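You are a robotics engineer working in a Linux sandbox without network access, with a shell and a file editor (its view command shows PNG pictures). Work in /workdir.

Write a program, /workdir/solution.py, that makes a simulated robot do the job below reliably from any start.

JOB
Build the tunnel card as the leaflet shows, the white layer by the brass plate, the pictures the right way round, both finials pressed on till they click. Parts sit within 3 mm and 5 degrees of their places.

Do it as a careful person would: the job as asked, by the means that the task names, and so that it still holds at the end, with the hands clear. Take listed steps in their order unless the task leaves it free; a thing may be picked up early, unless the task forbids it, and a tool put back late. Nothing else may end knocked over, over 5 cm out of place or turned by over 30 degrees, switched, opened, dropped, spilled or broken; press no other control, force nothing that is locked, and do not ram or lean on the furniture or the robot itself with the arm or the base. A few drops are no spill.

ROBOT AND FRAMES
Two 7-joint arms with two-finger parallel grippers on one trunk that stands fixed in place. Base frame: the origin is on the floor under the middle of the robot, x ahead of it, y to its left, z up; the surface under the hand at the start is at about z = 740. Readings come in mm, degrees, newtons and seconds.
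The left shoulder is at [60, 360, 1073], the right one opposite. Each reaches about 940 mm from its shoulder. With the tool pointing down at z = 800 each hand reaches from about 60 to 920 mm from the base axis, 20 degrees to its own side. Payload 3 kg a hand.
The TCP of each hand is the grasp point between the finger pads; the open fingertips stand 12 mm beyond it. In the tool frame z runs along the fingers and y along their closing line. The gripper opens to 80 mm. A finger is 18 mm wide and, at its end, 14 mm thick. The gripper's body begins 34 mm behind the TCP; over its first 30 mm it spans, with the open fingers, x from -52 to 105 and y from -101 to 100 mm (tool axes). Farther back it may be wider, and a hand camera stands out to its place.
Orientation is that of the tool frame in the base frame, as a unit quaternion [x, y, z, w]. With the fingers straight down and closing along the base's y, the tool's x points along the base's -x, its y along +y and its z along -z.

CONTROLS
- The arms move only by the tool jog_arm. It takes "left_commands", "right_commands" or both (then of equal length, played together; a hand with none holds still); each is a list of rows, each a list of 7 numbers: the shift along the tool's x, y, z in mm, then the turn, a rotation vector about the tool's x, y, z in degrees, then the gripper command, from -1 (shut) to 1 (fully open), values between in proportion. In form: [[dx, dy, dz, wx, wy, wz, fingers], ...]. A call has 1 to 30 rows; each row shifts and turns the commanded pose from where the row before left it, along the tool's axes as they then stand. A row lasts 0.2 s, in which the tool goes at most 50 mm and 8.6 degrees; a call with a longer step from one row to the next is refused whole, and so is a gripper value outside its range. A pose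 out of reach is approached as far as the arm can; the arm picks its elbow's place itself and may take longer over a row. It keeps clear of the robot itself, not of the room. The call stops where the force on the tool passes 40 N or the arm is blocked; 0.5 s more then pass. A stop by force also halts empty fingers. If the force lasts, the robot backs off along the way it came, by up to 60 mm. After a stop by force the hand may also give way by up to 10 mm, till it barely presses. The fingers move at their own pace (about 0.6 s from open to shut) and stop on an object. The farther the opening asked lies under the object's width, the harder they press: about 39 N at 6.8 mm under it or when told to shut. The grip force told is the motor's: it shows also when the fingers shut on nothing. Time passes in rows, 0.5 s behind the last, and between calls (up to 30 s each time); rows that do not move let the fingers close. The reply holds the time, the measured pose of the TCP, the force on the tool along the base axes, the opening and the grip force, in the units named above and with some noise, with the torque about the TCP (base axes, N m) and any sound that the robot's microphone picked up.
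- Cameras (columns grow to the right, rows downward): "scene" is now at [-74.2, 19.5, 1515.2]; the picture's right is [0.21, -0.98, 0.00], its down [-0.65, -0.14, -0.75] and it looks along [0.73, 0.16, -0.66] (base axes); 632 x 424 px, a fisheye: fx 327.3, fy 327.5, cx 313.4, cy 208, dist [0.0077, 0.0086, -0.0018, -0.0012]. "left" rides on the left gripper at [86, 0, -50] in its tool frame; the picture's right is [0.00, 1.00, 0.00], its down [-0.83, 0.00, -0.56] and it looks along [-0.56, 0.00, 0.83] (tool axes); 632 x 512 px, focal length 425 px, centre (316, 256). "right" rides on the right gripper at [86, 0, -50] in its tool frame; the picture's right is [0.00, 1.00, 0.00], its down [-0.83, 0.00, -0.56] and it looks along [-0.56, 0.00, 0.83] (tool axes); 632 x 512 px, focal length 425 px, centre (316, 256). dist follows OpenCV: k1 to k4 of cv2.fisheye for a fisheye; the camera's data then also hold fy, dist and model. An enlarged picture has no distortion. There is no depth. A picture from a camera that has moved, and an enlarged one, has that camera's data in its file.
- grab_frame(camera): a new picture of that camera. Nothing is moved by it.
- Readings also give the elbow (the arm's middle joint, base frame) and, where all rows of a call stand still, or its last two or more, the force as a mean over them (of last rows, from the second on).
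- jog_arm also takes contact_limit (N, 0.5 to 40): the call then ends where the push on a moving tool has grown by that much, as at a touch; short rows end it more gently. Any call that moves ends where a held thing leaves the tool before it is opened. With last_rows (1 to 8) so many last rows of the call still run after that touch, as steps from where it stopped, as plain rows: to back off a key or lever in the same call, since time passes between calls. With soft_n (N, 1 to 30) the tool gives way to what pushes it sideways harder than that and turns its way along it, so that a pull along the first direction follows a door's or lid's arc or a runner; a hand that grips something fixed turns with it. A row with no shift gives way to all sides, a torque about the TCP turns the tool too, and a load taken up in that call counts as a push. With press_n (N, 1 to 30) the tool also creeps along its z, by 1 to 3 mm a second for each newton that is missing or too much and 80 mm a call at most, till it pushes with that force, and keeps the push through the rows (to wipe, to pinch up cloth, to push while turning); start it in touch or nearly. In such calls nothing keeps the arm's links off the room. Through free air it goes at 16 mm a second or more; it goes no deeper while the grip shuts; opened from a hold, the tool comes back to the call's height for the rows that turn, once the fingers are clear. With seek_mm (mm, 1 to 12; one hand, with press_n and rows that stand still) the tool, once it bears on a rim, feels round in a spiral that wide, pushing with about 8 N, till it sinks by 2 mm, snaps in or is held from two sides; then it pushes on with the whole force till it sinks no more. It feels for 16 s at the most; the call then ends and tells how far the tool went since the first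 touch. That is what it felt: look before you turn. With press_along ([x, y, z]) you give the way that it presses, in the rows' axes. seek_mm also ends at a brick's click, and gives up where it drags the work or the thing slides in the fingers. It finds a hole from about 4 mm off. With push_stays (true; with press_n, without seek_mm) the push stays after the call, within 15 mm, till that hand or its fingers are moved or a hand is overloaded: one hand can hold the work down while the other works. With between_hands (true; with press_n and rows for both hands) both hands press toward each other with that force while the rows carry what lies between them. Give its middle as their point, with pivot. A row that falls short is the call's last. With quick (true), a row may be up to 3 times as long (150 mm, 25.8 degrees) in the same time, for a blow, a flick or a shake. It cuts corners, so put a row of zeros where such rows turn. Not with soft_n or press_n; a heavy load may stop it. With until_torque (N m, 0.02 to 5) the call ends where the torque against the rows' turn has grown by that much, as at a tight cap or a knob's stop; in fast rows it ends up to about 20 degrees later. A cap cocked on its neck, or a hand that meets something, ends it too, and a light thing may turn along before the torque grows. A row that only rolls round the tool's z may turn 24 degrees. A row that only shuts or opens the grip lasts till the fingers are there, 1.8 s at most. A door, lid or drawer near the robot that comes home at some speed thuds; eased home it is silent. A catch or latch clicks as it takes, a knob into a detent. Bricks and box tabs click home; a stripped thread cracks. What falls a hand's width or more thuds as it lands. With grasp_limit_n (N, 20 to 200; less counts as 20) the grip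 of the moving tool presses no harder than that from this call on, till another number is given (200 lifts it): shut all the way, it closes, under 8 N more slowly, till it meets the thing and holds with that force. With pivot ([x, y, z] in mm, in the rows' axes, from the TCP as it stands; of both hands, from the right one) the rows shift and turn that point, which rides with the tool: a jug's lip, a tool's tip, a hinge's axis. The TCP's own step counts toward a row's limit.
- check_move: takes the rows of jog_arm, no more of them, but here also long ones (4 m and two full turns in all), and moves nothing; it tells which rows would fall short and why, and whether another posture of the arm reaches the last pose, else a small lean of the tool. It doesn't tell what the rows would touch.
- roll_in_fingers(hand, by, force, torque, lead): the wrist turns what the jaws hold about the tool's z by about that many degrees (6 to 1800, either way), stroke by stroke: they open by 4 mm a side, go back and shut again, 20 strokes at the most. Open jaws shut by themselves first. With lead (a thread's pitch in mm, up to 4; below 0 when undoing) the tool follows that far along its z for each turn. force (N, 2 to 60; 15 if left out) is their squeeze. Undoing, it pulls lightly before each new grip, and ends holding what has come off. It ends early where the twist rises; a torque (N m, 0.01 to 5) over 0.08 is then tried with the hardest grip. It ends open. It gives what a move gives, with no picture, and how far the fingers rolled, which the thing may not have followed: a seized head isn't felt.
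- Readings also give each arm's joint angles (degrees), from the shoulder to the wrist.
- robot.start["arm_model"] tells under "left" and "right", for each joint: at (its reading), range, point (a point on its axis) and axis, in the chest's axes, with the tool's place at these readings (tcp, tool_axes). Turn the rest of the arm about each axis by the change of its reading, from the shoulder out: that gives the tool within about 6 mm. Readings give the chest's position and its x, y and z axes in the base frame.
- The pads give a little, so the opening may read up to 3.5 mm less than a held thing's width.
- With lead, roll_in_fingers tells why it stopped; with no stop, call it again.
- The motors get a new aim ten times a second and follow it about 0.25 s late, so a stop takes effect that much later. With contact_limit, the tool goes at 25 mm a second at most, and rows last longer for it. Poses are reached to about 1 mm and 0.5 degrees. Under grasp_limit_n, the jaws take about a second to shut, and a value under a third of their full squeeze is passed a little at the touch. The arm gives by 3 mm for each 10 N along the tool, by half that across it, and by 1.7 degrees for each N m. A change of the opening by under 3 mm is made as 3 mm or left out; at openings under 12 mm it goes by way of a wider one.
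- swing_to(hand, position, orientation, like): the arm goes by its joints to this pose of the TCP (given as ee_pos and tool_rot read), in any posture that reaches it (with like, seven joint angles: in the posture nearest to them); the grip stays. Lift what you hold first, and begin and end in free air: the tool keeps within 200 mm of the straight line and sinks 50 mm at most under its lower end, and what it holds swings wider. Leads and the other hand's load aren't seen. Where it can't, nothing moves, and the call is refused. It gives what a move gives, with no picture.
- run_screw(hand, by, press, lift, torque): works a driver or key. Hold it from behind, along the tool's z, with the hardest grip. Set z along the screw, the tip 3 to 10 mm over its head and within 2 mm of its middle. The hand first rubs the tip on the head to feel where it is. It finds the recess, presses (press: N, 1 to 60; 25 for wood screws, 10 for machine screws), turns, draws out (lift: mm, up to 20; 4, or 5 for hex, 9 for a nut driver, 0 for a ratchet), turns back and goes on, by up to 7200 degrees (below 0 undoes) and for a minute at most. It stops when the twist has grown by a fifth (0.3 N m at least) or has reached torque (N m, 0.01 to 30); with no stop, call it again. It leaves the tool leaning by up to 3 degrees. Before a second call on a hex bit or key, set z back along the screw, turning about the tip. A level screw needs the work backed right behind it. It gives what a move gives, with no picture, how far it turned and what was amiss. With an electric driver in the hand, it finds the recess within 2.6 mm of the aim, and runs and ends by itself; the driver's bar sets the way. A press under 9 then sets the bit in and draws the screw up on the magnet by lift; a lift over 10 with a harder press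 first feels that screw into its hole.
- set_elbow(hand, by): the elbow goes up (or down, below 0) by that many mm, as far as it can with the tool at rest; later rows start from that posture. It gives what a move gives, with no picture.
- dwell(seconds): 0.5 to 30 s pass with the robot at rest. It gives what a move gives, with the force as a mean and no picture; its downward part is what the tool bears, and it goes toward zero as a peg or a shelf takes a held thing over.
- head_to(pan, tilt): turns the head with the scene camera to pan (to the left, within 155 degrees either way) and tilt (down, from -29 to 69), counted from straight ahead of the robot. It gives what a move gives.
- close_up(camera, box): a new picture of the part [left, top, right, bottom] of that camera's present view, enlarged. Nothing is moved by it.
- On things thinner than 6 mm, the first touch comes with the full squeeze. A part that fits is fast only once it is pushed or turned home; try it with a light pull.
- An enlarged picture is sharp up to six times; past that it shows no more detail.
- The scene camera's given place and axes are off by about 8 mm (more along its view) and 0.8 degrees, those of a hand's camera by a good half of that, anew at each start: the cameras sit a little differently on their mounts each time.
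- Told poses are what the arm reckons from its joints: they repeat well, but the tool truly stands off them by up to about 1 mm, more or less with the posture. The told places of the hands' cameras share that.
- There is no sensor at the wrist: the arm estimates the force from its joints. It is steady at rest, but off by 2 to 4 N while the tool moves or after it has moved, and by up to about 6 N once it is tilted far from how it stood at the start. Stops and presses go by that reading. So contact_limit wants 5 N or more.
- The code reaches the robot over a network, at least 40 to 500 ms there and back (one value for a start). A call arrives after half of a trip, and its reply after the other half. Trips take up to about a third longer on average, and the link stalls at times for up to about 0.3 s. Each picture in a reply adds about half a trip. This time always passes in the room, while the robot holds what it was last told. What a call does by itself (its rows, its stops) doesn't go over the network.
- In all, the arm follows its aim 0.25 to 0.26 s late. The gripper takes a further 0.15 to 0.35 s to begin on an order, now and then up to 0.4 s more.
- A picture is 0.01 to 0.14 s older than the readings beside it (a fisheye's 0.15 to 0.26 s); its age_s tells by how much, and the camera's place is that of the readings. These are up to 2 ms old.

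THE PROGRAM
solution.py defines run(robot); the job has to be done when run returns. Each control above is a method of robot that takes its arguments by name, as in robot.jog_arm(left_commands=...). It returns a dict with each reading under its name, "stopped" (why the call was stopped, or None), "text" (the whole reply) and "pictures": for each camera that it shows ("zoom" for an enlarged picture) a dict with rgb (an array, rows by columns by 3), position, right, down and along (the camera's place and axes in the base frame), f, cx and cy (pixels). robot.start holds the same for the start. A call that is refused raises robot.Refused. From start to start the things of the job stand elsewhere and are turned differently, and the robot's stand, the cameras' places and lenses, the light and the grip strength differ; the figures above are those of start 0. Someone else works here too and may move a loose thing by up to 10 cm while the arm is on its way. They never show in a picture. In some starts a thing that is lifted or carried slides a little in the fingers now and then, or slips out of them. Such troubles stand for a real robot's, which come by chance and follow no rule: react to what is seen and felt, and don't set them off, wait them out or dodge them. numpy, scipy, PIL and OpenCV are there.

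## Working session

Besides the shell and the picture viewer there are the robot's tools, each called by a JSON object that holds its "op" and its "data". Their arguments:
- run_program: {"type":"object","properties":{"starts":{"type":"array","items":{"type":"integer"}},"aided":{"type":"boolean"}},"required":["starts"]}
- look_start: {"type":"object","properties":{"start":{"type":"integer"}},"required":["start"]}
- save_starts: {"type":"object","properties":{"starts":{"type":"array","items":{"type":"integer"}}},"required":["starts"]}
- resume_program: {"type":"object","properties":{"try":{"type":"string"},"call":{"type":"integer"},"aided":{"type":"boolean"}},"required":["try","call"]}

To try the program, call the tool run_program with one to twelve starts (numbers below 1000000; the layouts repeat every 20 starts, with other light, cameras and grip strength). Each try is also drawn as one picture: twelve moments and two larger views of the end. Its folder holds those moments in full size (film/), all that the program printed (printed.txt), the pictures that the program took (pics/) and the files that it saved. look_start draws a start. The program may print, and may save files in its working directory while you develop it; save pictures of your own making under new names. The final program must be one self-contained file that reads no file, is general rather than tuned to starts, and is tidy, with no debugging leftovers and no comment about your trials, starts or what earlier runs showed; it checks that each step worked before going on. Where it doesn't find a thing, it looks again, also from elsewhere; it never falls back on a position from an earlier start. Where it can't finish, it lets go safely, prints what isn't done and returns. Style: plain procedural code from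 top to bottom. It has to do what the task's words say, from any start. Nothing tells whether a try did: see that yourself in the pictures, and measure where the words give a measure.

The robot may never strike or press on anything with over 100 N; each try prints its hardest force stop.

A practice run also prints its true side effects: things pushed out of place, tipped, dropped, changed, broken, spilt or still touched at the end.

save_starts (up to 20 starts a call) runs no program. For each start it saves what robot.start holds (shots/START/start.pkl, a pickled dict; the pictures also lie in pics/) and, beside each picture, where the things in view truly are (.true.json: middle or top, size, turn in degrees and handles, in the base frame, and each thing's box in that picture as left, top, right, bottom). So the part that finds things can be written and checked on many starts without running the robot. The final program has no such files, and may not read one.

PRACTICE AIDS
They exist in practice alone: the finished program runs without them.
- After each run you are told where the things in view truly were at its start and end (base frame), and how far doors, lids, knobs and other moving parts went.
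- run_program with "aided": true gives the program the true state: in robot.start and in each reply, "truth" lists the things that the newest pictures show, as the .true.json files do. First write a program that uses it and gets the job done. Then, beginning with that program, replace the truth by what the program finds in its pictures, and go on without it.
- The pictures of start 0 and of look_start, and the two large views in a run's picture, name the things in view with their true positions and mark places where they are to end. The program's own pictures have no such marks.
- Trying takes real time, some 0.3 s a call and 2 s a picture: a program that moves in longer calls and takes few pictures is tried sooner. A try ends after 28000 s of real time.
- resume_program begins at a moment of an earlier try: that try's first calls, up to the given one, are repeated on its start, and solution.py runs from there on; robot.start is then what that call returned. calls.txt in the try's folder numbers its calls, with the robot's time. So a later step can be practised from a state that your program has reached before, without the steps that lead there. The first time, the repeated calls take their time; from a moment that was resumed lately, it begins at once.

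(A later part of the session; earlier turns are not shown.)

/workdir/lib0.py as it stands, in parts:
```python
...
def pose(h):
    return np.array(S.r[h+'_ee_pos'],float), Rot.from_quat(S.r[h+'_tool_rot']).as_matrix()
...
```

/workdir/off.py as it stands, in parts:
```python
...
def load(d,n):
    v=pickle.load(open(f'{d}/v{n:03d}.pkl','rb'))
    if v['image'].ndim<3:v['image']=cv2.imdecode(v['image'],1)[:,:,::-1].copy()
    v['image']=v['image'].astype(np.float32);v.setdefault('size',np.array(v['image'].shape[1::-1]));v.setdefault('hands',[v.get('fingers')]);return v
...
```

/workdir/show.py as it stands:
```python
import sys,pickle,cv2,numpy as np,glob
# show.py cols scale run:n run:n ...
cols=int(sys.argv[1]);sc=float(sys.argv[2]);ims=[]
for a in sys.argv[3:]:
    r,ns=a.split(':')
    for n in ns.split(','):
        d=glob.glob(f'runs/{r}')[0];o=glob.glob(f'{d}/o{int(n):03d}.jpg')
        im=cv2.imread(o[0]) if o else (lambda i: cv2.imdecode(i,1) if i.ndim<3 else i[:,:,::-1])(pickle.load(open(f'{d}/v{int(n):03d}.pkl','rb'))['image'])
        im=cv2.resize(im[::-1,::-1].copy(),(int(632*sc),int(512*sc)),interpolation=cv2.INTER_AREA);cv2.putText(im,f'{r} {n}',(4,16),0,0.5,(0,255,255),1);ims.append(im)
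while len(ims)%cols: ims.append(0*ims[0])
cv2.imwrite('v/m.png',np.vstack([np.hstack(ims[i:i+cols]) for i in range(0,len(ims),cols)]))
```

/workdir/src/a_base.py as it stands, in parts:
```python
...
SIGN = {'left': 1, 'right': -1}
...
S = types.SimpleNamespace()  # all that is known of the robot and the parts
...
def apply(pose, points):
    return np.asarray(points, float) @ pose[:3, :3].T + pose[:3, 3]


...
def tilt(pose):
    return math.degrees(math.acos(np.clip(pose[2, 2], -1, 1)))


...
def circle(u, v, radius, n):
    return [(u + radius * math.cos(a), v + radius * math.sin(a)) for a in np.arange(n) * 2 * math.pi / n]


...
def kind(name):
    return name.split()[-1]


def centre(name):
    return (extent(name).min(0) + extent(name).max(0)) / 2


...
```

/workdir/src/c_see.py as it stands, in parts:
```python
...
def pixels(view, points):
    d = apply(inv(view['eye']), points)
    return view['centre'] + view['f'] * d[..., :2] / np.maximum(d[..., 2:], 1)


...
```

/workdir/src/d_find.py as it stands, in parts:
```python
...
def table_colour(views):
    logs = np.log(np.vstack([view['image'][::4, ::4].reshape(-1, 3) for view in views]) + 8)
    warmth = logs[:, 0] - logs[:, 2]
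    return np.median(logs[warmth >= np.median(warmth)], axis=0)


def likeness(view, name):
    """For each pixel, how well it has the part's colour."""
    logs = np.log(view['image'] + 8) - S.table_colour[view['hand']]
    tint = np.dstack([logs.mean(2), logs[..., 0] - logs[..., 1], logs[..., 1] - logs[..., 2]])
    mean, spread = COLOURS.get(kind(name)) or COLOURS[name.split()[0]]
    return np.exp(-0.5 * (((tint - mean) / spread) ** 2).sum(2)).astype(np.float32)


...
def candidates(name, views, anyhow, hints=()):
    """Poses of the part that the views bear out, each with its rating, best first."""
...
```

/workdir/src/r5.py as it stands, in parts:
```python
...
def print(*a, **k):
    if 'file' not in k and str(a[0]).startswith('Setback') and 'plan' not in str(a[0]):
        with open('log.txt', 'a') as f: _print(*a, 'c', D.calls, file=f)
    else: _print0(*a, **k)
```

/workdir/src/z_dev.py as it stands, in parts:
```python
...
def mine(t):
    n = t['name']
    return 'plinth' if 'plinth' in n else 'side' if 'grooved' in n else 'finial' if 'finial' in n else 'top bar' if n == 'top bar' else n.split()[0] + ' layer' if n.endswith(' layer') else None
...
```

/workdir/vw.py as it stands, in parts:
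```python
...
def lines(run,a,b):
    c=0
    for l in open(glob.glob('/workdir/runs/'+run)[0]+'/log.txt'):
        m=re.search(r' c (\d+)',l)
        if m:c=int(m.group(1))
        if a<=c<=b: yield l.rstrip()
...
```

View /workdir/v/m.png

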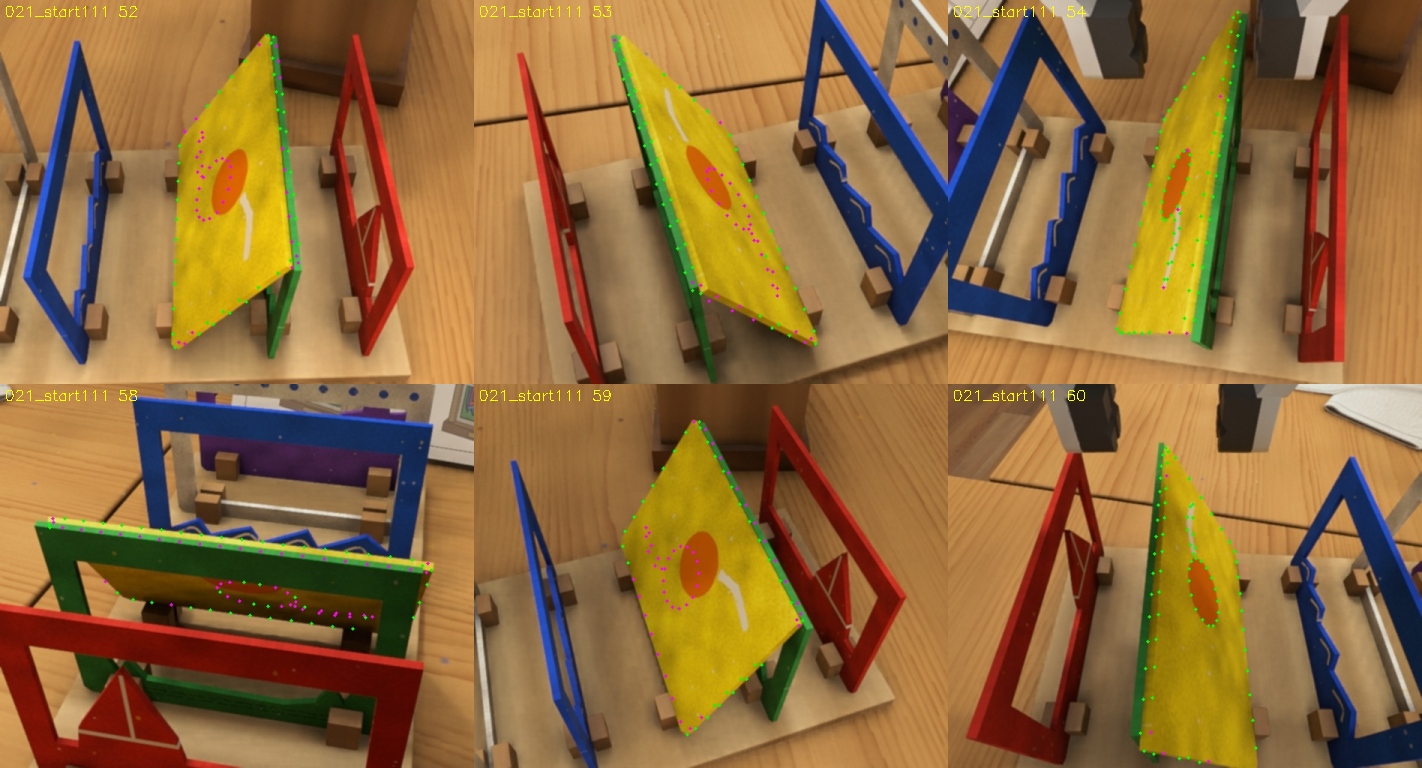

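```bash
cd /workdir; python vw.py 021_start110:185:232 021_start113:385:414 021_start114:398:435 021_start112:522:545 021_start115:135:143 | cut -c1-150; for a in 110:189:197 113:388:395 114:400:407 112:526:532; do IFS=: read s x y <<< $a; echo $s; awk -v x=$x -v y=$y '$2>=x && $2<=y' runs/021_start$s/jog.txt | sed 's/  */ /g' | cut -c1-170 | tail -5; done
```

```text
== 021_start110
take (red layer) c 189
 (right ([20.7 0. -3.2 0. 165. 0.] 3 30 6.17) 28)
v[78] red 0.89 vs [-0.5 0.6 -0.4] tilt 90/90 yaw -19/-19
Setback: the fingers did not get hold of the red layer c 197
v[79, 80, 81] pur 0.96 vs [0.3 0.6 0.3] tilt 0/0 yaw -3/-3
v[79, 80, 81] yel 0.99 vs [0.9 0.4 0.4] tilt 0/0 yaw -3/-3
v[79, 80, 81] sec 0.93 vs [-0.1 -0.2 0.3] tilt 0/0 yaw 177/178
v[79, 80, 81] fir 0.87 vs [0.8 0.8 0.7] tilt 0/0 yaw -3/-2
v[82, 83] red 0.86 vs [-0.1 0.6 -0.1] tilt 90/90 yaw -19/-18  True
take (red layer) c 211
 (right ([-23.3 0. -3.2 0. 165. 0.] 3 30 6.17) 28)
v[84] red 0.90 vs [0.1 0.1 -0.3] tilt 90/90 yaw -19/-18
Setback: the fingers did not get hold of the red layer c 219
v[85, 86] red 0.89 vs [-0.6 0.5 -0.1] tilt 90/90 yaw -19/-19  True
take (red layer) c 224
 (right ([-1.3 0. -3.2 0. 165. 0.] 3 30 2.50) 28)
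v[87] red 0.96 vs [-0.3 0.3 -0.3] tilt 90/90 yaw -19/-19
Setback: the fingers did not get hold of the red layer c 232
== 021_start113
take (green layer) c 387
 (left ([0. 0. -3. 0. 180. 0.] 3 30 0.00) 28)
v[156] gre 0.77 vs [-0.1 0.4 0.5] tilt 91/92 yaw -26/-26
Setback: the fingers did not get hold of the green layer c 395
v[157, 158, 159] blu 0.84 vs [-0.1 -0.2 -0.] tilt 0/0 yaw 9/10
v[157, 158, 159] red 0.96 vs [-0.3 -0.2 0.2] tilt 0/0 yaw 9/10
v[157, 158, 159] yel 0.97 vs [0.3 -0. 0.3] tilt 0/0 yaw 10/10
v[157, 158, 159] sec 0.94 vs [-0.2 -1.1 0.] tilt 0/0 yaw -171/-170
v[157, 158, 159] fir 0.92 vs [-0.4 -0.3 0.4] tilt 0/0 yaw 9/10
v[160, 161] gre 0.79 vs [-0. 0.2 0.6] tilt 91/92 yaw -26/-26  True
take (green layer) c 405
 (left ([22. 0. -3. 180. 0. 0.] 3 30 3.67) -28)
v[162] gre 0.80 vs [-0.2 0.2 -0.1] tilt 91/92 yaw -26/-26
Setback: the fingers did not get hold of the green layer c 414
v[163, 164] gre 0.37 vs [-13. 3.2 4.5] tilt 96/122 yaw -22/-13 False
== 021_start114
take (first finial) c 400
 (right ([-7.9 2.1 -14.7 7.9 59.6 -13.6] 16 28 20.00) 0)
v[156] fir 0.91 vs [0.6 0.2 1.4] tilt 167/167 yaw 66/-140
stopped in row 5 (right hand): the force on the to
Setback: the fingers did not get hold of the first finial c 407
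v[157, 158, 159] top 0.99 vs [0.6 0.3 -0.1] tilt 0/0 yaw 180/0
v[160, 161] fir 0.93 vs [0.6 0.6 0.3] tilt 170/169 yaw 66/-139  True
take (first finial) c 417
 (right ([-5.9 1.6 -17.3 56.7 -7.5 155.7] 16 28 23.33) 0)
v[162] fir 0.75 vs [0.2 0.9 0.9] tilt 170/169 yaw 68/-139
stopped in row 6 (right hand): the force on the to
Setback: the fingers did not get hold of the first finial c 423
v[163, 164] fir 0.90 vs [0.7 0. 0.6] tilt 172/171 yaw 68/-138  True
take (first finial) c 427
 (right ([-1.9 7. -16.1 32.6 42.5 -69.9] 16 28 21.67) 0)
v[165] fir 0.88 vs [1.5 -0. 2.1] tilt 172/171 yaw 52/-138
stopped in row 6 (right hand): the force on the to
Setback: the fingers did not get hold of the first finial c 435
== 021_start112
v[198, 199] fir 0.89 vs [-0.7 -0.3 1.7] tilt 179/180 yaw 180/-98  True
take (first finial) c 526
 (right ([-7. 1.9 -16.1 6.5 49.7 -14.] 16 28 21.67) 0)
v[200] fir 0.85 vs [0.4 -0.5 3.3] tilt 180/180 yaw 90/-98
stopped in row 4 (right hand): the force on the to
Setback: the fingers did not get hold of the first finial c 532
v[201, 202] fir 0.76 vs [-0.7 -0.4 1.4] tilt 178/180 yaw 90/-98  True
take (first finial) c 536
 (right ([-6.3 -3.6 -16.1 -13.1 48.8 28.1] 16 28 21.67) 0)
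v[203] fir 0.85 vs [-0.2 -1.1 2.8] tilt 180/180 yaw 90/-98
stopped in row 3 (right hand): the force on the to
Setback: the fingers did not get hold of the first finial c 542
v[204, 205, 206] top 0.97 vs [-0.2 -1.1 -0.1] tilt 0/0 yaw -112/68
== 021_start115
take (yellow layer) c 135
 (left ([0. 0. 2. 0. 180. 0.] 3 14 8.00) -28)
v[54] yel 0.82 vs [1.1 -0.4 0.4] tilt 33/33 yaw -90/-90
Setback: the fingers did not get hold of the yellow layer c 143
v[55, 56, 57] sec 0.97 vs [0.8 -0.7 0.2] tilt 0/0 yaw 166/166
v[55, 56, 57] fir 0.94 vs [0.4 -0.8 0.3] tilt 0/0 yaw -14/-14
110
right 193 3 [ 655.2 -41. 804.3 -71.1 -112.9 -70.5] [-22. 59. 48. 105. 54. 28. 19.] 175 [-0.4 -1.5 0.4] 29.5 None
right 194 6 [ 656.5 -22.6 793.4 -71.2 -112.9 -70.5] [-20. 61. 48. 102. 54. 26. 19.] 165 [-0.4 -1.7 -0.8] 29.5 None
right 195 4 [ 657.6 -23.2 795.5 -70.9 -112.8 -71.7] [-20. 62. 48. 102. 55. 26. 18.] 166 [ 0. -1.5 2.3] 6.8 None
right 196 4 [ 656.6 -22.8 793.7 -71.3 -112.9 -70.8] [-20. 62. 48. 102. 55. 26. 18.] 166 [-0.6 -1. 0. ] 29.9 None
right 197 4 [ 653.9 -62.1 815. -71.3 -112.9 -70.8] [-25. 57. 48. 107. 55. 29. 18.] 185 [-0.1 -0.5 -0.6] 29.9 None
113
left 391 3 [538.7 28. 860.8 31.6 138.4 84.4] [ 44. 40. 8. 100. -59. 86. 57.] 158 [ 1.1 -0.5 3.7] 30.4 None
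left 392 6 [548.2 46.5 851.5 31.9 138.1 85.2] [ 42. 41. 8. 102. -61. 85. 58.] 164 [0.7 0.1 3.2] 30.4 None
left 393 4 [548.4 46.5 853.4 31.5 137.5 85.9] [ 42. 41. 8. 101. -61. 86. 58.] 163 [ 0.2 -0.3 7.2] 5.9 None
left 394 4 [548.8 46.6 853.6 31.5 137.7 86. ] [ 42. 41. 8. 101. -61. 86. 57.] 162 [0.1 0. 2.8] 30.4 None
left 395 4 [528.8 10.5 869.8 31.5 138.8 84.4] [ 45. 40. 10. 98. -58. 88. 57.] 150 [ 2.3 -1. 3.4] 30.4 None
114
right 401 4 [ 629.5 -169.8 904.5 -135.7 116.4 2.1] [ 12. 21. 6. 116. -0. 42. -81.] 206 [ 0.3 -1.8 -0.4] 28.1 None
right 403 34 [ 618.3 -146.7 783.4 -108. -89.9 -44.7] [ 18. 37. -5. 116. 85. 47. 42.] 236 [0.9 0.6 0.2] 28.1 None
right 405 3 [ 619.5 -134.5 772.5 -107.6 -89.2 -44.5] [ 18. 39. -4. 114. 86. 47. 42.] 228 [ 1.7 -1.7 0.8] 28.1 None
right 406 6 [ 621.1 -125.3 765. -107.6 -89.8 -45.4] [ 18. 40. -4. 113. 87. 46. 41.] 224 [0.8 0. 2.1] 28.1 stopped in row 5 (right hand): the force on the tool changed by 
right 407 4 [ 616.7 -152. 786.4 -108.1 -89.4 -44.2] [ 17. 36. -5. 116. 84. 48. 43.] 238 [ 0.5 1.8 -1. ] 28.1 None
112
right 527 4 [ 684.7 -298.8 904.8 88.1 155.4 -1.1] [ 16. 25. -11. 110. 5. 44. 62.] 180 [-2.3 1.3 2.8] 26.9 None
right 528 14 [ 726.5 -385. 781.8 -82.6 -107.8 -38.3] [-14. 60. 1. 71. 42. 80. 42.] 58 [-0.1 1.7 4.1] 26.9 None
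right 530 3 [ 725.4 -372.2 774.3 -82.4 -107.5 -38.7] [-14. 60. 2. 72. 42. 79. 42.] 61 [-1.4 2.2 8.6] 26.9 None
right 531 6 [ 725.6 -366.4 772.6 -82.5 -107. -38.4] [-13. 61. 2. 72. 42. 79. 43.] 60 [-2.9 2.8 6.8] 26.9 stopped in row 4 (right hand): the force on the tool changed by a
right 532 3 [ 728.7 -388.9 785.7 -82.3 -107.3 -38.9] [-15. 61. 2. 70. 42. 82. 42.] 55 [-1.8 1.2 2.7] 26.9 None
```

```bash
cd /workdir; python show.py 4 0.62 021_start110:76,78,82,83 021_start113:154,156,160,163 021_start114:154,156,160,165 021_start112:198,199,200,203
```

```text
(no output)
```

View /workdir/v/m.png

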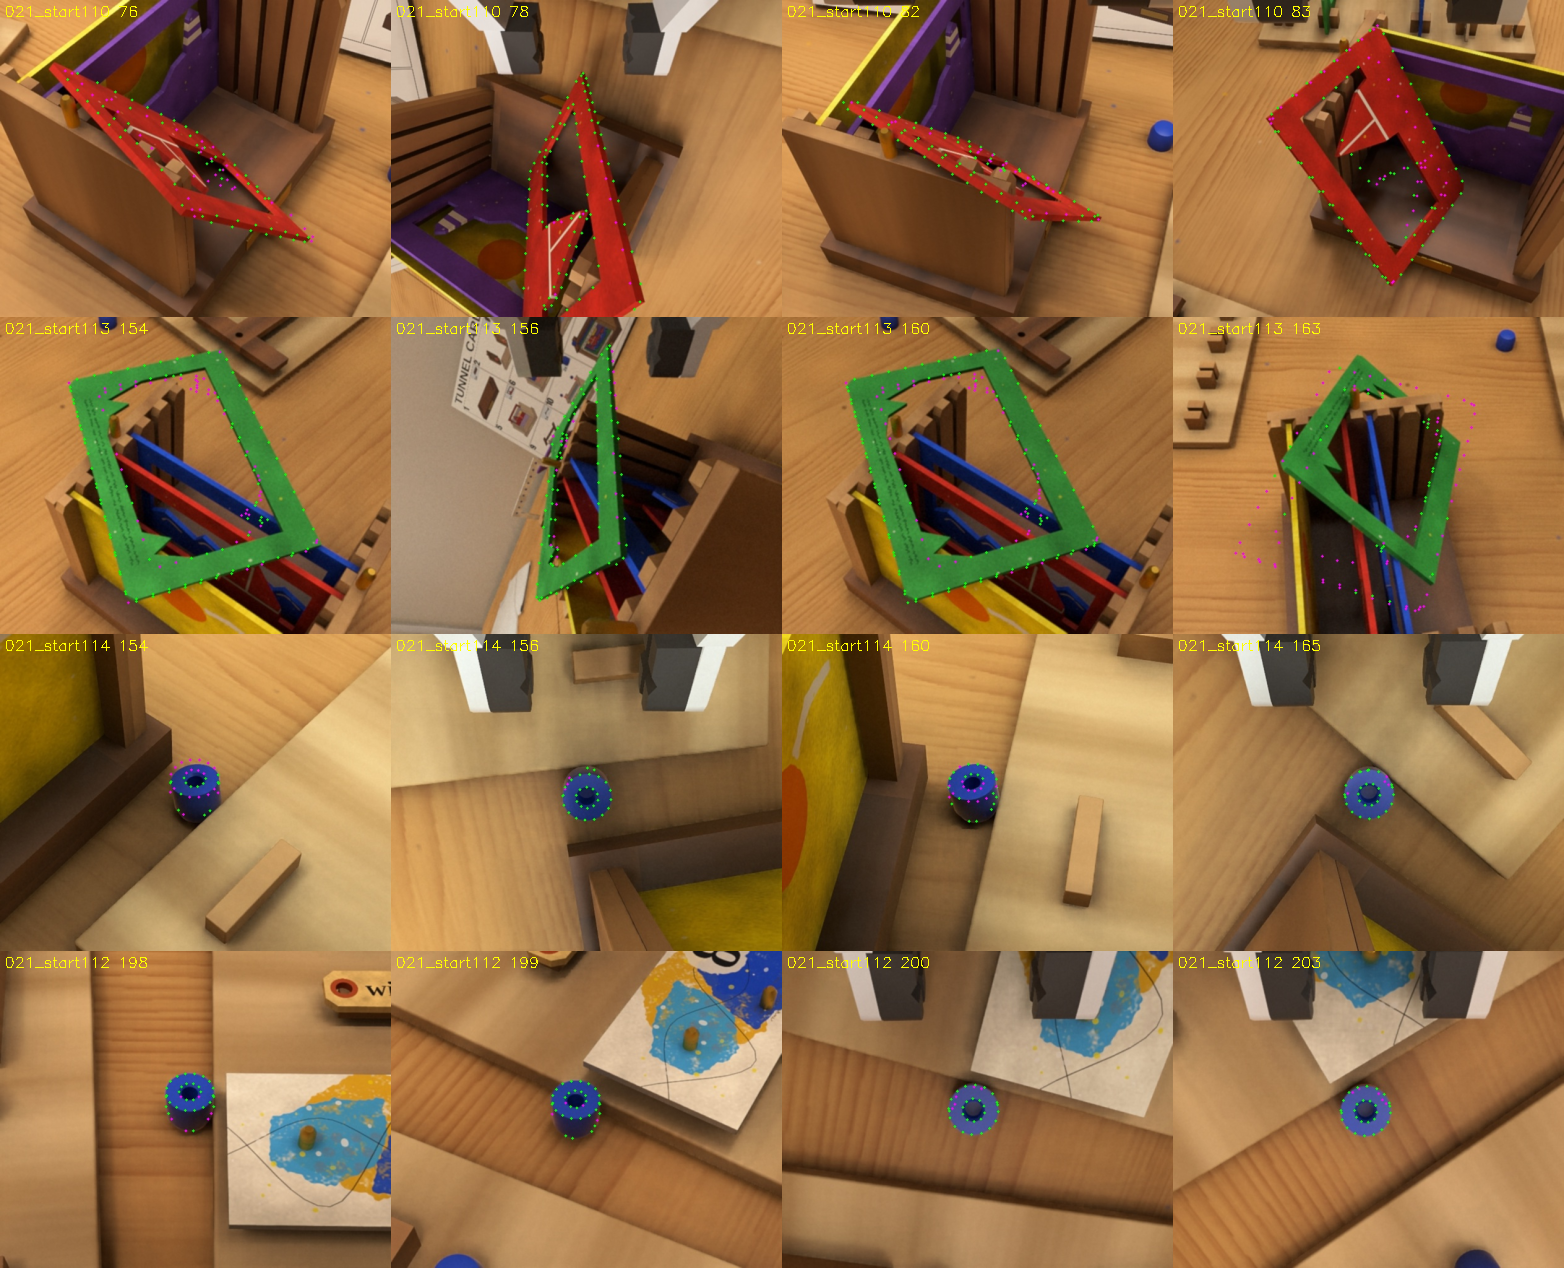

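```bash
cd /workdir; python - <<'E'
import pickle,glob,re
from vw import lines
for run,a,b in [('021_start109',322,363),('021_start111',332,411),('021_start112',360,396),('021_start115',403,438),('021_start113',182,259),('021_start113',414,443),('021_start111',471,547),('021_start108',500,609),('021_start109',492,605)]:
    print('==',run,a,b)
    for l in lines(run,a,b):
        l=re.sub(r'\s+',' ',l).replace('[ ','[').replace(' ]',']').strip()
        if l.startswith('cand') : print(re.sub(r'cand (\w+) \w+ (\w)\w+ \[(\d+).*?\]',r'cand \1 \2 \3',l)[:190])
E
```

```text
== 021_start109 322 363
cand white F 130 | 0.68 vs [358.4 31.1 37.5] tilt 3/73 yaw -87/84 | 0.63 vs [355.1 -352.6 37.7] tilt 1/73 yaw -95/84 | 0.55 vs [338.4 133.8 38.5] tilt 1/73 yaw -78/84
cand white T 130 | 0.82 vs [313.2 -372.4 34.4] tilt 75/73 yaw -151/84 | 0.81 vs [318.5 52. 13.3] tilt 45/73 yaw -88/84 | 0.76 vs [293.7 -353.9 53.5] tilt 93/73 yaw 175/84
== 021_start111 332 411
cand white F 121 | 0.56 vs [72.3 -52.8 32.9] tilt 2/79 yaw -90/-93 | 0.51 vs [94.1 -254.2 32.1] tilt 3/79 yaw -91/-93 | 0.49 vs [139.6 -692.9 32.6] tilt 1/79 yaw 95/-93
cand white T 121 | 0.67 vs [81.8 -760. 18.] tilt 41/79 yaw 94/-93 | 0.67 vs [72.4 -737. 26.4] tilt 137/79 yaw 99/-93 | 0.65 vs [70.5 -675.7 28.] tilt 87/79 yaw -6/-93
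cand white F 140 | 0.58 vs [93.2 -255.7 32.7] tilt 2/79 yaw -91/-93 | 0.51 vs [97.8 -689.4 32.5] tilt 0/79 yaw -89/-93 | 0.45 vs [170.4 -666.6 33.4] tilt 0/79 yaw 146/-93
cand white T 140 | 0.77 vs [78.3 -744.7 29.] tilt 36/79 yaw -82/-93 | 0.77 vs [68.9 -694.6 40.7] tilt 111/79 yaw -138/-93 | 0.73 vs [67.2 -672.2 38.] tilt 105/79 yaw 150/-93
== 021_start112 360 396
cand white F 142 | 0.68 vs [110.2 -281.3 36.8] tilt 2/105 yaw -92/-94 | 0.66 vs [130. -297.2 34.5] tilt 2/105 yaw -91/-94 | 0.64 vs [116.9 -89.6 35.8] tilt 1/105 yaw -92/-94
cand white T 142 | 0.90 vs [155.4 -245.7 76.7] tilt 62/105 yaw -125/-94 | 0.83 vs [90.4 -95.8 20.2] tilt 43/105 yaw -89/-94 | 0.80 vs [142.4 -296.6 34.9] tilt 32/105 yaw -91/-94
== 021_start115 403 438
cand white F 151 | 0.64 vs [163.5 -176.7 21.4] tilt 2/63 yaw -79/-90 | 0.59 vs [175.5 -269.3 21.7] tilt 1/63 yaw -93/-90 | 0.57 vs [154.8 -77.7 22.3] tilt 1/63 yaw -90/-90
cand white T 151 | 0.86 vs [184.4 -270.9 23.8] tilt 31/63 yaw -90/-90 | 0.72 vs [132.7 -49.2 9.3] tilt 36/63 yaw -89/-90 | 0.72 vs [132.5 -172.5 8.4] tilt 36/63 yaw -92/-90
== 021_start113 182 259
cand purple F 74 | 0.40 vs [-0.1 -6.8 12.3] tilt 0/90 yaw 140/-20 | 0.40 vs [13.2 -3.7 11.7] tilt 1/90 yaw 68/-20 | 0.37 vs [8.3 23.7 12.2] tilt 1/90 yaw 95/-20
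cand purple T 74 | 0.68 vs [4.5 38.1 9.1] tilt 79/90 yaw -21/-20 | 0.68 vs [9. 13.9 -5.9] tilt 124/90 yaw 72/-20 | 0.51 vs [11.4 -62.7 3.3] tilt 129/90 yaw 104/-20
cand purple F 89 | 0.44 vs [-47.2 65.1 12.4] tilt 2/90 yaw -89/-20 | 0.32 vs [103.2 -183.2 12.5] tilt 1/90 yaw 118/-20 | 0.32 vs [12.3 34.7 12.4] tilt 1/90 yaw -89/-20
cand purple T 89 | 0.77 vs [14.6 10.8 -11.8] tilt 127/90 yaw -110/-20 | 0.70 vs [-2.9 55.8 8.7] tilt 134/90 yaw -108/-20 | 0.61 vs [3.1 23.4 10.1] tilt 107/90 yaw -33/-20
cand purple F 105 | 0.57 vs [-47.3 64.2 12.5] tilt 2/90 yaw -89/-20 | 0.33 vs [3.6 -2.1 11.1] tilt 0/90 yaw 150/-20 | 0.33 vs [86.9 -178.9 12.] tilt 1/90 yaw -97/-20
cand purple T 105 | 0.75 vs [13.3 10.7 -11.2] tilt 126/90 yaw -109/-20 | 0.66 vs [2.1 46.7 -7.7] tilt 50/90 yaw -103/-20 | 0.50 vs [-9.7 -69. 7.] tilt 125/90 yaw 76/-20
== 021_start113 414 443
cand green F 165 | 0.44 vs [2.8 15.6 -45.5] tilt 1/122 yaw -1/-13 | 0.39 vs [-43.9 37.9 -46.6] tilt 2/122 yaw -6/-13 | 0.27 vs [37.8 64.3 -45.4] tilt 0/122 yaw -88/-13
cand green T 165 | 0.56 vs [-36.9 -3.7 -48.8] tilt 40/122 yaw -13/-13 | 0.40 vs [-52.3 -40.6 -55.5] tilt 18/122 yaw -178/-13 | 0.31 vs [46.2 185.8 -36.7] tilt 87/122 yaw -8/-13
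== 021_start111 471 547
cand top F 175 | 0.39 vs [144.6 -305.9 -99.5] tilt 0/6 yaw -90/-99 | 0.38 vs [289.2 -71.3 -98.5] tilt 0/6 yaw -94/-99 | 0.34 vs [3.4 -353.3 -99.] tilt 0/6 yaw -90/-99
cand top T 175 | 0.60 vs [-184.4 283.2 -48.5] tilt 67/6 yaw -97/-99 | 0.56 vs [-25.2 -398.6 -70.5] tilt 93/6 yaw 91/-99 | 0.46 vs [-12.5 -386.3 -37.] tilt 92/6 yaw 70/-99
cand top F 190 | 0.43 vs [287.4 -69.8 -97.5] tilt 0/6 yaw -91/-99 | 0.32 vs [138.9 -307.3 -98.4] tilt 0/6 yaw -95/-99 | 0.31 vs [60.2 -353.8 -98.9] tilt 0/6 yaw -90/-99
cand top T 190 | 0.68 vs [-47.3 -406.7 -48.6] tilt 70/6 yaw -176/-99 | 0.61 vs [-50.4 -378.5 -39.1] tilt 70/6 yaw 155/-99 | 0.57 vs [252. -527.2 -66.5] tilt 52/6 yaw 82/-99
== 021_start108 500 609
cand first F 191 | 0.93 vs [0.5 0.9 -0.6] tilt 180/180 yaw -73/-131 | 0.51 vs [21.9 -167.7 -2.9] tilt 0/0 yaw -112/-92 | 0.49 vs [38.9 -263.6 -2.9] tilt 0/0 yaw -76/-92
cand first T 191 | 0.82 vs [0.9 0.7 1.9] tilt 20/180 yaw 52/-131 | 0.79 vs [119.7 -17.4 67.5] tilt 50/180 yaw -111/-131 | 0.53 vs [-65.7 -105.3 5.1] tilt 74/0 yaw -82/-92
cand first F 205 | 0.95 vs [0.5 0.8 -0.2] tilt 180/180 yaw -100/-131 | 0.52 vs [37.7 -263.3 -3.] tilt 0/0 yaw 174/-92 | 0.46 vs [18.9 -166.7 -2.7] tilt 180/0 yaw -113/-92
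cand first T 205 | 0.95 vs [0.9 1.2 -0.3] tilt 175/180 yaw -159/-131 | 0.69 vs [119.1 -16.4 69.] tilt 57/180 yaw -2/-131 | 0.56 vs [-65.8 -103.4 3.3] tilt 91/0 yaw -76/-92
cand first F 218 | 0.68 vs [0.5 0.3 -2.6] tilt 180/90 yaw 111/89 | 0.53 vs [36.6 -262.8 -2.5] tilt 0/0 yaw -83/-92 | 0.49 vs [-64.4 -105.6 -1.9] tilt 0/0 yaw -58/-92
cand first T 218 | 0.70 vs [264.6 272.5 58.6] tilt 125/0 yaw 57/-92 | 0.68 vs [0.1 0.2 -3.2] tilt 176/90 yaw -64/89 | 0.61 vs [-63.7 -103.4 1.2] tilt 102/0 yaw 94/-92
== 021_start109 492 605
cand first F 192 | 0.63 vs [-0.3 -1.8 -0.2] tilt 0/90 yaw -58/44 | 0.49 vs [-77.8 -107.9 -2.6] tilt 0/0 yaw -74/-103 | 0.48 vs [21.7 -261.1 -1.4] tilt 0/0 yaw -145/-103
cand first T 192 | 0.69 vs [-0.4 -1.7 -0.2] tilt 8/90 yaw -118/44 | 0.68 vs [-80.9 -103.6 3.4] tilt 114/0 yaw 175/-103 | 0.51 vs [-52.9 -204.8 4.5] tilt 111/0 yaw -84/-103
cand first F 209 | 0.65 vs [-0.1 -2. -0.8] tilt 0/90 yaw -64/44 | 0.58 vs [-78.5 -106.4 -3.2] tilt 0/0 yaw -78/-103 | 0.45 vs [7. -164.1 -2.3] tilt 0/0 yaw -171/-103
cand first T 209 | 0.69 vs [-0.1 -2.1 -1.2] tilt 8/90 yaw 122/44 | 0.57 vs [-81.1 -105.4 2.4] tilt 115/0 yaw 170/-103 | 0.49 vs [6.6 -165.6 -3.1] tilt 105/0 yaw 159/-103
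cand first F 225 | 0.60 vs [-0.2 -1.9 -0.5] tilt 0/90 yaw -56/44 | 0.51 vs [20.5 -258.7 -3.7] tilt 180/0 yaw -139/-103 | 0.48 vs [-78.2 -105.7 -3.3] tilt 0/0 yaw -76/-103
cand first T 225 | 0.72 vs [0.2 -1.1 0.] tilt 18/90 yaw 43/44 | 0.49 vs [-80.9 -109.3 -0.2] tilt 71/0 yaw 21/-103 | 0.42 vs [-54.2 -205. 5.6] tilt 62/0 yaw -90/-103
```

```bash
cd /workdir; cat > showraw.py <<'E'
import sys,pickle,cv2,numpy as np,glob
# showraw.py cols scale run:n,n  (no overlay)
cols=int(sys.argv[1]);sc=float(sys.argv[2]);ims=[]
for a in sys.argv[3:]:
    r,ns=a.split(':')
    for n in ns.split(','):
        d=glob.glob(f'runs/{r}')[0]
        im=cv2.imdecode(pickle.load(open(f'{d}/v{int(n):03d}.pkl','rb'))['image'],1)
        im=cv2.resize(im[::-1,::-1].copy(),(int(632*sc),int(512*sc)),interpolation=cv2.INTER_AREA);cv2.putText(im,f'{r[-3:]} {n}',(4,16),0,0.5,(0,255,255),1);ims.append(im)
while len(ims)%cols: ims.append(0*ims[0])
cv2.imwrite('v/m.png',np.vstack([np.hstack(ims[i:i+cols]) for i in range(0,len(ims),cols)]))
E
python showraw.py 3 0.85 021_start109:130,134 021_start111:122 021_start112:143,144 021_start115:152 021_start113:75,76,165
```

```text
(no output)
```

View /workdir/v/m.png

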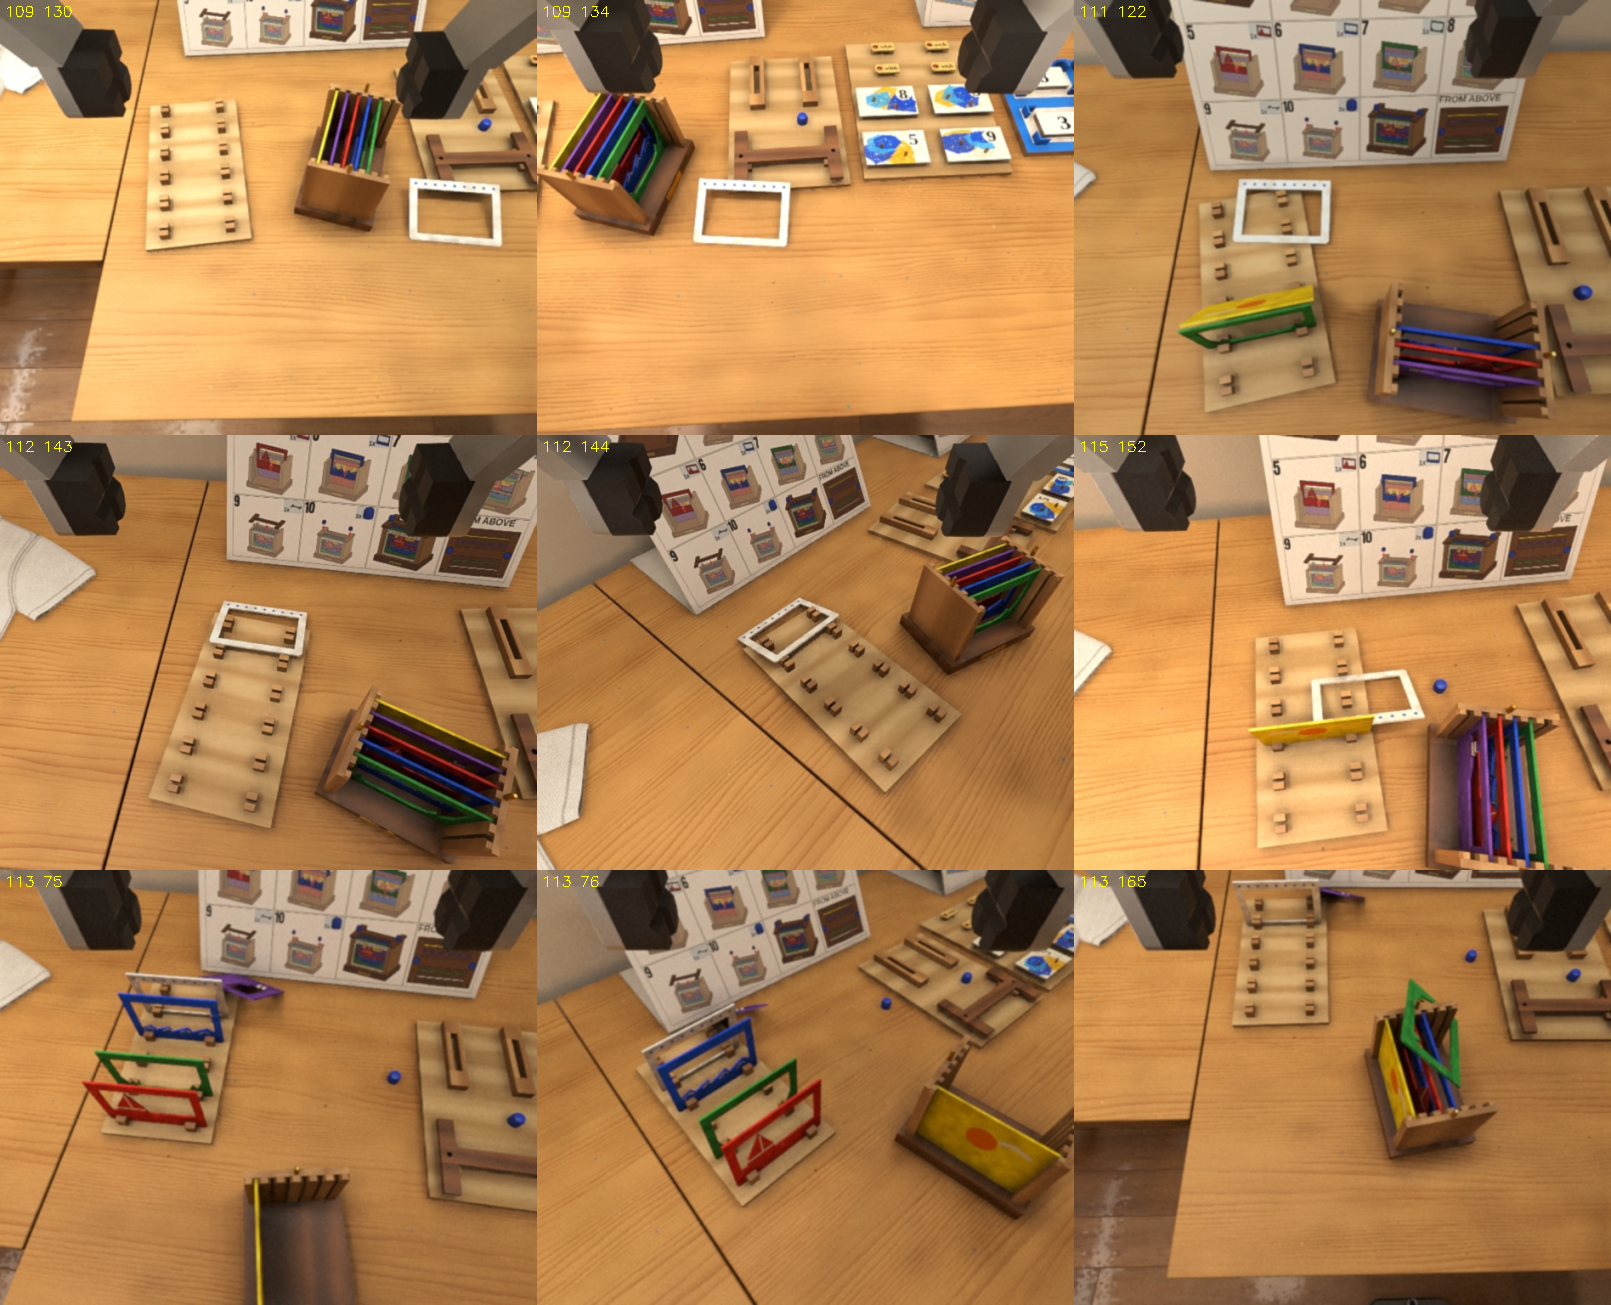

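```bash
cd /workdir; cat > bench.py <<'E'
# offline benchmark of the search for dropped parts
from off import *
import re,os
def cases(pattern='0*'):
    out=[]
    for d in sorted(glob.glob('/workdir/runs/'+pattern)):
        if not os.path.exists(d+'/log.txt'): continue
        c=None
        for l in open(d+'/log.txt'):
            m=re.search(r'build_in .* c (\d+)',l)
            if m:c=int(m.group(1))
            m=re.match(r'\s+cand (\w+ \w+) True \[(.*?)\]',l)
            if m and c is not None and os.path.exists(f'{d}/s{c:04d}.pkl'): out.append((d,c,m.group(1),eval(m.group(2))))
    return out
def setup(case):
    d,c,name,ns=case
    vars(S).update(pickle.load(open(f'{d}/s{c:04d}.pkl','rb')))
    vs=[load(d,n) for n in ns]
    hints=list(S.hints[name])+([S.pose[name]] if name in S.pose else [])
    S.pose=dict(vs[-1]['poses']);S.pose.pop(name,None);S.built=vs[-1]['built'];S.rng=np.random.default_rng(0)
    if len(vs)>=8:
        for h in SIGN:S.table_colour[h]=table_colour([v for v in vs if v['hand']==h])
    ts={}
    for v in vs:
        for t in v['truth']:
            if mine(t) and mine(t) in name and all(norm(apply(p,centre(n))-t['centre'])>8 for n,p in S.pose.items() if kind(n)==kind(name) and mine(t) in n): ts[tuple(np.round(np.array(t['centre'])/5))]=t
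    return name,vs,hints[-2:],list(ts.values())
def err(name,pose,ts):
    if not ts: return 999,999
    t=min(ts,key=lambda t:norm(apply(pose,centre(name))-t['centre']))
    return norm(apply(pose,centre(name))-t['centre']),min(abs(tilt(pose)-t['tilt']),abs(180-tilt(pose)-t['tilt']))
if __name__=='__main__':
    C=cases(sys.argv[1]);part=int(sys.argv[2]);sel=sys.argv[3] if len(sys.argv)>3 else ''
    seen=set()
    for i,case in enumerate(C):
        if i%2!=part or not re.search(sel,case[2]): continue
        name,vs,hints,ts=setup(case);t0=time.time()
        o=candidates(name,vs,True,hints)
        e=[err(name,p,ts) for p,r in o];ok=[k for k,(a,b) in enumerate(e) if a<6 and (b<15 or kind(name)=='finial')]
        print(i,case[0][-12:],case[1],name[:9],'OK ' if ok and ok[0]==0 else f'r{ok[0]} ' if ok else 'MISS',*[f'{r:.2f}({a:.0f},{b:.0f})' for (p,r),(a,b) in list(zip(o,e))[:3]],f'{time.time()-t0:.0f}s',flush=True)
E
export OMP_NUM_THREADS=1 OPENBLAS_NUM_THREADS=1; (timeout 570 python bench.py '0*' 0 > v/b0.txt 2>&1 & timeout 570 python bench.py '0*' 1 > v/b1.txt 2>&1; wait); cat v/b0.txt v/b1.txt | sort -n
```

```text
                     ~~~~~^^^^^^
                     ~~~~~^^^^^^
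               ^^^^^^^
               ^^^^^^^
    hints=list(S.hints[name])+([S.pose[name]] if name in S.pose else [])
    hints=list(S.hints[name])+([S.pose[name]] if name in S.pose else [])
    name,vs,hints,ts=setup(case);t0=time.time()
    name,vs,hints,ts=setup(case);t0=time.time()
  File "/workdir/bench.py", line 19, in setup
  File "/workdir/bench.py", line 19, in setup
  File "/workdir/bench.py", line 37, in <module>
  File "/workdir/bench.py", line 37, in <module>
AttributeError: 'types.SimpleNamespace' object has no attribute 'hints'
AttributeError: 'types.SimpleNamespace' object has no attribute 'hints'
Traceback (most recent call last):
Traceback (most recent call last):
```

```bash
cd /workdir; python - <<'E'
s=open('bench.py').read()
s=s.replace("    vars(S).update(pickle.load(open(f'{d}/s{c:04d}.pkl','rb')))","    S.hints=collections.defaultdict(list);S.holders=[];vars(S).update(pickle.load(open(f'{d}/s{c:04d}.pkl','rb')))")
open('bench.py','w').write(s)
E
export OMP_NUM_THREADS=1 OPENBLAS_NUM_THREADS=1; (timeout 570 python bench.py '0*' 0 > v/b0.txt 2>&1 & timeout 570 python bench.py '0*' 1 > v/b1.txt 2>&1; wait); cat v/b0.txt v/b1.txt | sort -n
```

```text
0 /014_start41 86 second si OK  0.88(3,1) 0.68(506,86) 0.56(254,88) 13s
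1 /014_start41 292 top bar OK  0.78(3,1) 0.73(126,4) 0.59(239,81) 11s
2 /014_start41 435 red layer MISS 0.63(492,74) 0.44(386,84) 0.40(410,41) 17s
3 /014_start41 466 red layer MISS 0.46(236,54) 0.40(222,55) 0.38(272,75) 19s
4 /014_start41 492 red layer MISS 0.46(221,70) 0.42(434,43) 0.37(260,77) 17s
5 /014_start41 518 red layer MISS 0.49(211,83) 0.31(462,1) 0.31(503,4) 16s
6 /014_start41 549 red layer MISS 0.59(394,36) 0.51(231,50) 0.44(211,47) 17s
7 /014_start41 575 red layer MISS 0.37(299,78) 0.37(241,46) 0.35(381,87) 17s
8 /014_start47 233 green lay OK  0.72(2,0) 0.58(333,79) 0.42(353,89) 16s
9 /014_start47 419 second fi OK  0.91(2,4) 0.61(195,69) 0.43(238,59) 9s
10 /014_start50 278 top bar OK  0.90(1,0) 0.70(459,41) 0.57(215,74) 11s
11 /016_start47 113 red layer OK  0.76(1,0) 0.37(32,0) 0.35(168,2) 16s
12 /017_start47 113 first sid MISS 0.59(359,15) 0.50(176,17) 0.46(197,20) 12s
13 018_start101 142 red layer OK  0.63(2,3) 0.55(29,89) 0.48(23,85) 19s
14 018_start101 217 green lay OK  0.71(3,0) 0.58(38,52) 0.48(41,72) 17s
15 018_start101 343 second fi OK  0.87(3,6) 0.61(6,82) 0.59(319,90) 10s
16 018_start102 52 first sid OK  0.84(3,1) 0.83(426,9) 0.61(380,0) 13s
17 018_start102 154 second si OK  0.74(2,0) 0.70(310,46) 0.63(318,20) 12s
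18 018_start102 450 first fin OK  0.86(1,3) 0.75(343,54) 0.62(226,53) 10s
19 018_start104 306 second fi OK  0.81(1,4) 0.71(415,54) 0.64(175,73) 9s
20 018_start104 357 second fi r1  0.71(414,57) 0.69(0,5) 0.65(175,76) 10s
21 021_start108 107 yellow la OK  0.97(1,0) 6s
22 021_start108 230 red layer MISS 0.88(26,74) 8s
23 021_start108 284 blue laye r1  0.77(808,2) 0.73(1,0) 0.71(787,1) 15s
24 021_start108 460 first fin OK  0.84(2,24) 0.82(137,54) 0.53(471,88) 10s
25 021_start108 497 first fin OK  0.93(2,3) 0.74(137,50) 0.52(472,66) 10s
26 021_start108 533 first fin OK  0.94(2,6) 0.73(139,56) 0.49(446,88) 10s
27 021_start108 533 first fin r1  0.76(478,36) 0.72(3,80) 0.42(390,13) 10s
28 021_start108 626 second fi OK  0.94(0,2) 0.68(3,84) 0.64(426,49) 10s
29 021_start109 155 purple la OK  0.87(1,0) 0.62(23,82) 0.54(68,82) 18s
30 021_start109 324 white lay MISS 0.87(521,27) 0.81(489,14) 0.81(469,7) 11s
31 021_start109 370 white lay MISS 0.95(509,13) 0.85(465,7) 0.85(487,3) 11s
32 021_start109 415 white lay MISS 0.93(555,19) 0.84(573,22) 0.76(500,10) 10s
33 021_start109 494 first fin r1  0.69(396,24) 0.63(2,82) 0.56(486,30) 10s
34 021_start109 539 first fin r1  0.80(341,81) 0.67(2,84) 0.56(398,26) 10s
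35 021_start109 576 first fin OK  0.77(1,68) 0.57(400,25) 0.50(501,21) 11s
36 021_start109 613 second fi OK  0.94(1,8) 0.67(2,78) 0.54(202,65) 10s
37 021_start109 663 second fi OK  0.96(1,2) 0.69(2,80) 0.67(339,61) 10s
38 021_start110 162 red layer OK  0.87(1,0) 0.57(73,9) 0.43(58,16) 17s
39 021_start111 109 yellow la OK  0.69(3,2) 0.52(61,10) 0.44(723,15) 11s
40 021_start111 334 white lay MISS 0.75(690,5) 0.59(154,10) 0.58(99,39) 12s
41 021_start111 380 white lay MISS 0.77(694,44) 0.71(205,46) 0.57(119,4) 12s
42 021_start111 411 white lay MISS 0.67(750,42) 0.67(721,4) 0.66(696,41) 11s
43 021_start111 473 top bar MISS 0.62(432,84) 0.55(425,81) 0.53(614,48) 10s
44 021_start111 516 top bar MISS 0.60(368,84) 0.57(410,84) 0.57(598,47) 10s
45 021_start112 110 yellow la OK  0.88(2,0) 0.58(68,49) 0.56(45,28) 11s
46 021_start112 244 blue laye OK  0.90(2,1) 0.64(604,34) 0.60(626,44) 17s
47 021_start112 360 white lay MISS 0.79(317,21) 0.77(106,29) 0.76(198,3) 12s
48 021_start112 396 white lay MISS 0.84(214,30) 0.84(157,16) 0.79(664,7) 11s
49 021_start112 548 first fin OK  0.91(4,6) 0.62(173,57) 0.53(135,71) 10s
50 021_start112 609 second fi OK  0.82(2,6) 0.53(277,63) 0.49(257,53) 9s
51 021_start113 106 yellow la OK  0.88(1,1) 0.50(436,53) 0.46(149,73) 11s
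52 021_start113 184 purple la OK  0.81(1,0) 0.70(24,36) 0.66(51,45) 17s
53 021_start113 223 purple la OK  0.84(2,1) 0.69(52,46) 0.59(28,16) 18s
54 021_start113 259 purple la OK  0.82(3,1) 0.69(26,47) 0.65(33,44) 16s
55 021_start113 359 green lay OK  0.88(1,1) 0.36(78,10) 0.33(75,19) 18s
56 021_start113 414 green lay OK  0.85(1,0) 0.54(65,16) 0.43(73,44) 17s
57 021_start113 552 top bar OK  0.88(2,0) 0.77(354,89) 0.67(369,89) 10s
58 021_start114 214 green lay OK  0.89(1,1) 0.43(56,14) 0.34(66,9) 19s
59 021_start114 372 first fin OK  0.96(2,3) 0.78(295,47) 0.63(367,38) 9s
60 021_start115 106 yellow la MISS 0.63(41,46) 0.61(44,15) 0.44(81,15) 10s
61 021_start115 324 green lay OK  0.87(1,0) 0.62(57,11) 0.53(37,14) 18s
62 021_start115 405 white lay MISS 0.86(329,34) 0.73(193,27) 0.71(153,27) 12s
63 021_start115 483 top bar OK  0.96(1,1) 0.69(412,40) 0.64(317,41) 12s
```

```bash
cd /workdir; cat > t24.py <<'E'
from bench import *
C=cases('0*');rows=[]
for i,k in ((30,0),(40,1),(62,1),(43,0),(22,0),(2,0),(12,0)):
    name,vs,hints,ts=setup(C[i]);t=ts[0];print(i,name,t['centre'],t['tilt'],[h[:3,3].round() for h in hints])
    vis=[(norm(pixels(v,np.array([t['centre']]))[0]-(316,300)),j) for j,v in enumerate(vs)];v=vs[min(vis)[1]]
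    uv=pixels(v,np.array([t['centre']]))[0].astype(int);im=np.clip(v['image'],0,255).astype(np.uint8)[:,:,::-1].copy();cv2.circle(im,uv,4,(0,0,255),1)
    l=cv2.cvtColor((likeness(v,name)*255).astype(np.uint8),cv2.COLOR_GRAY2BGR)
    rows.append(cv2.resize(np.hstack([im[::-1,::-1],l[::-1,::-1]]),None,fx=.62,fy=.62,interpolation=cv2.INTER_AREA))
rows.append(0*rows[0]);cv2.imwrite('v/m.png',np.vstack([np.hstack(rows[i:i+2]) for i in range(0,8,2)]))
E
python t24.py
```

```text
30 white layer [569.0, -90.0, 753.0] 73 [array([620.,  20., 956.]), array([709., 269., 833.])]
40 white layer [720.0, 235.0, 758.0] 79 [array([674., 238., 974.]), array([683., 270., 832.])]
62 white layer [678.0, 130.0, 769.0] 63 [array([646., 100., 974.]), array([717., 192., 833.])]
43 top bar [535.0, 60.0, 858.0] 6 [array([535.,  62., 893.]), array([ 541., -138.,  764.])]
22 red layer [681.0, 122.0, 802.0] 0 [array([681., 122., 933.]), array([578., 294., 833.])]
2 red layer [675.0, -33.0, 802.0] 0 [array([665., -22., 847.])]
12 first side [710.0, -80.0, 761.0] 83 [array([460.,   0., 840.])]
```

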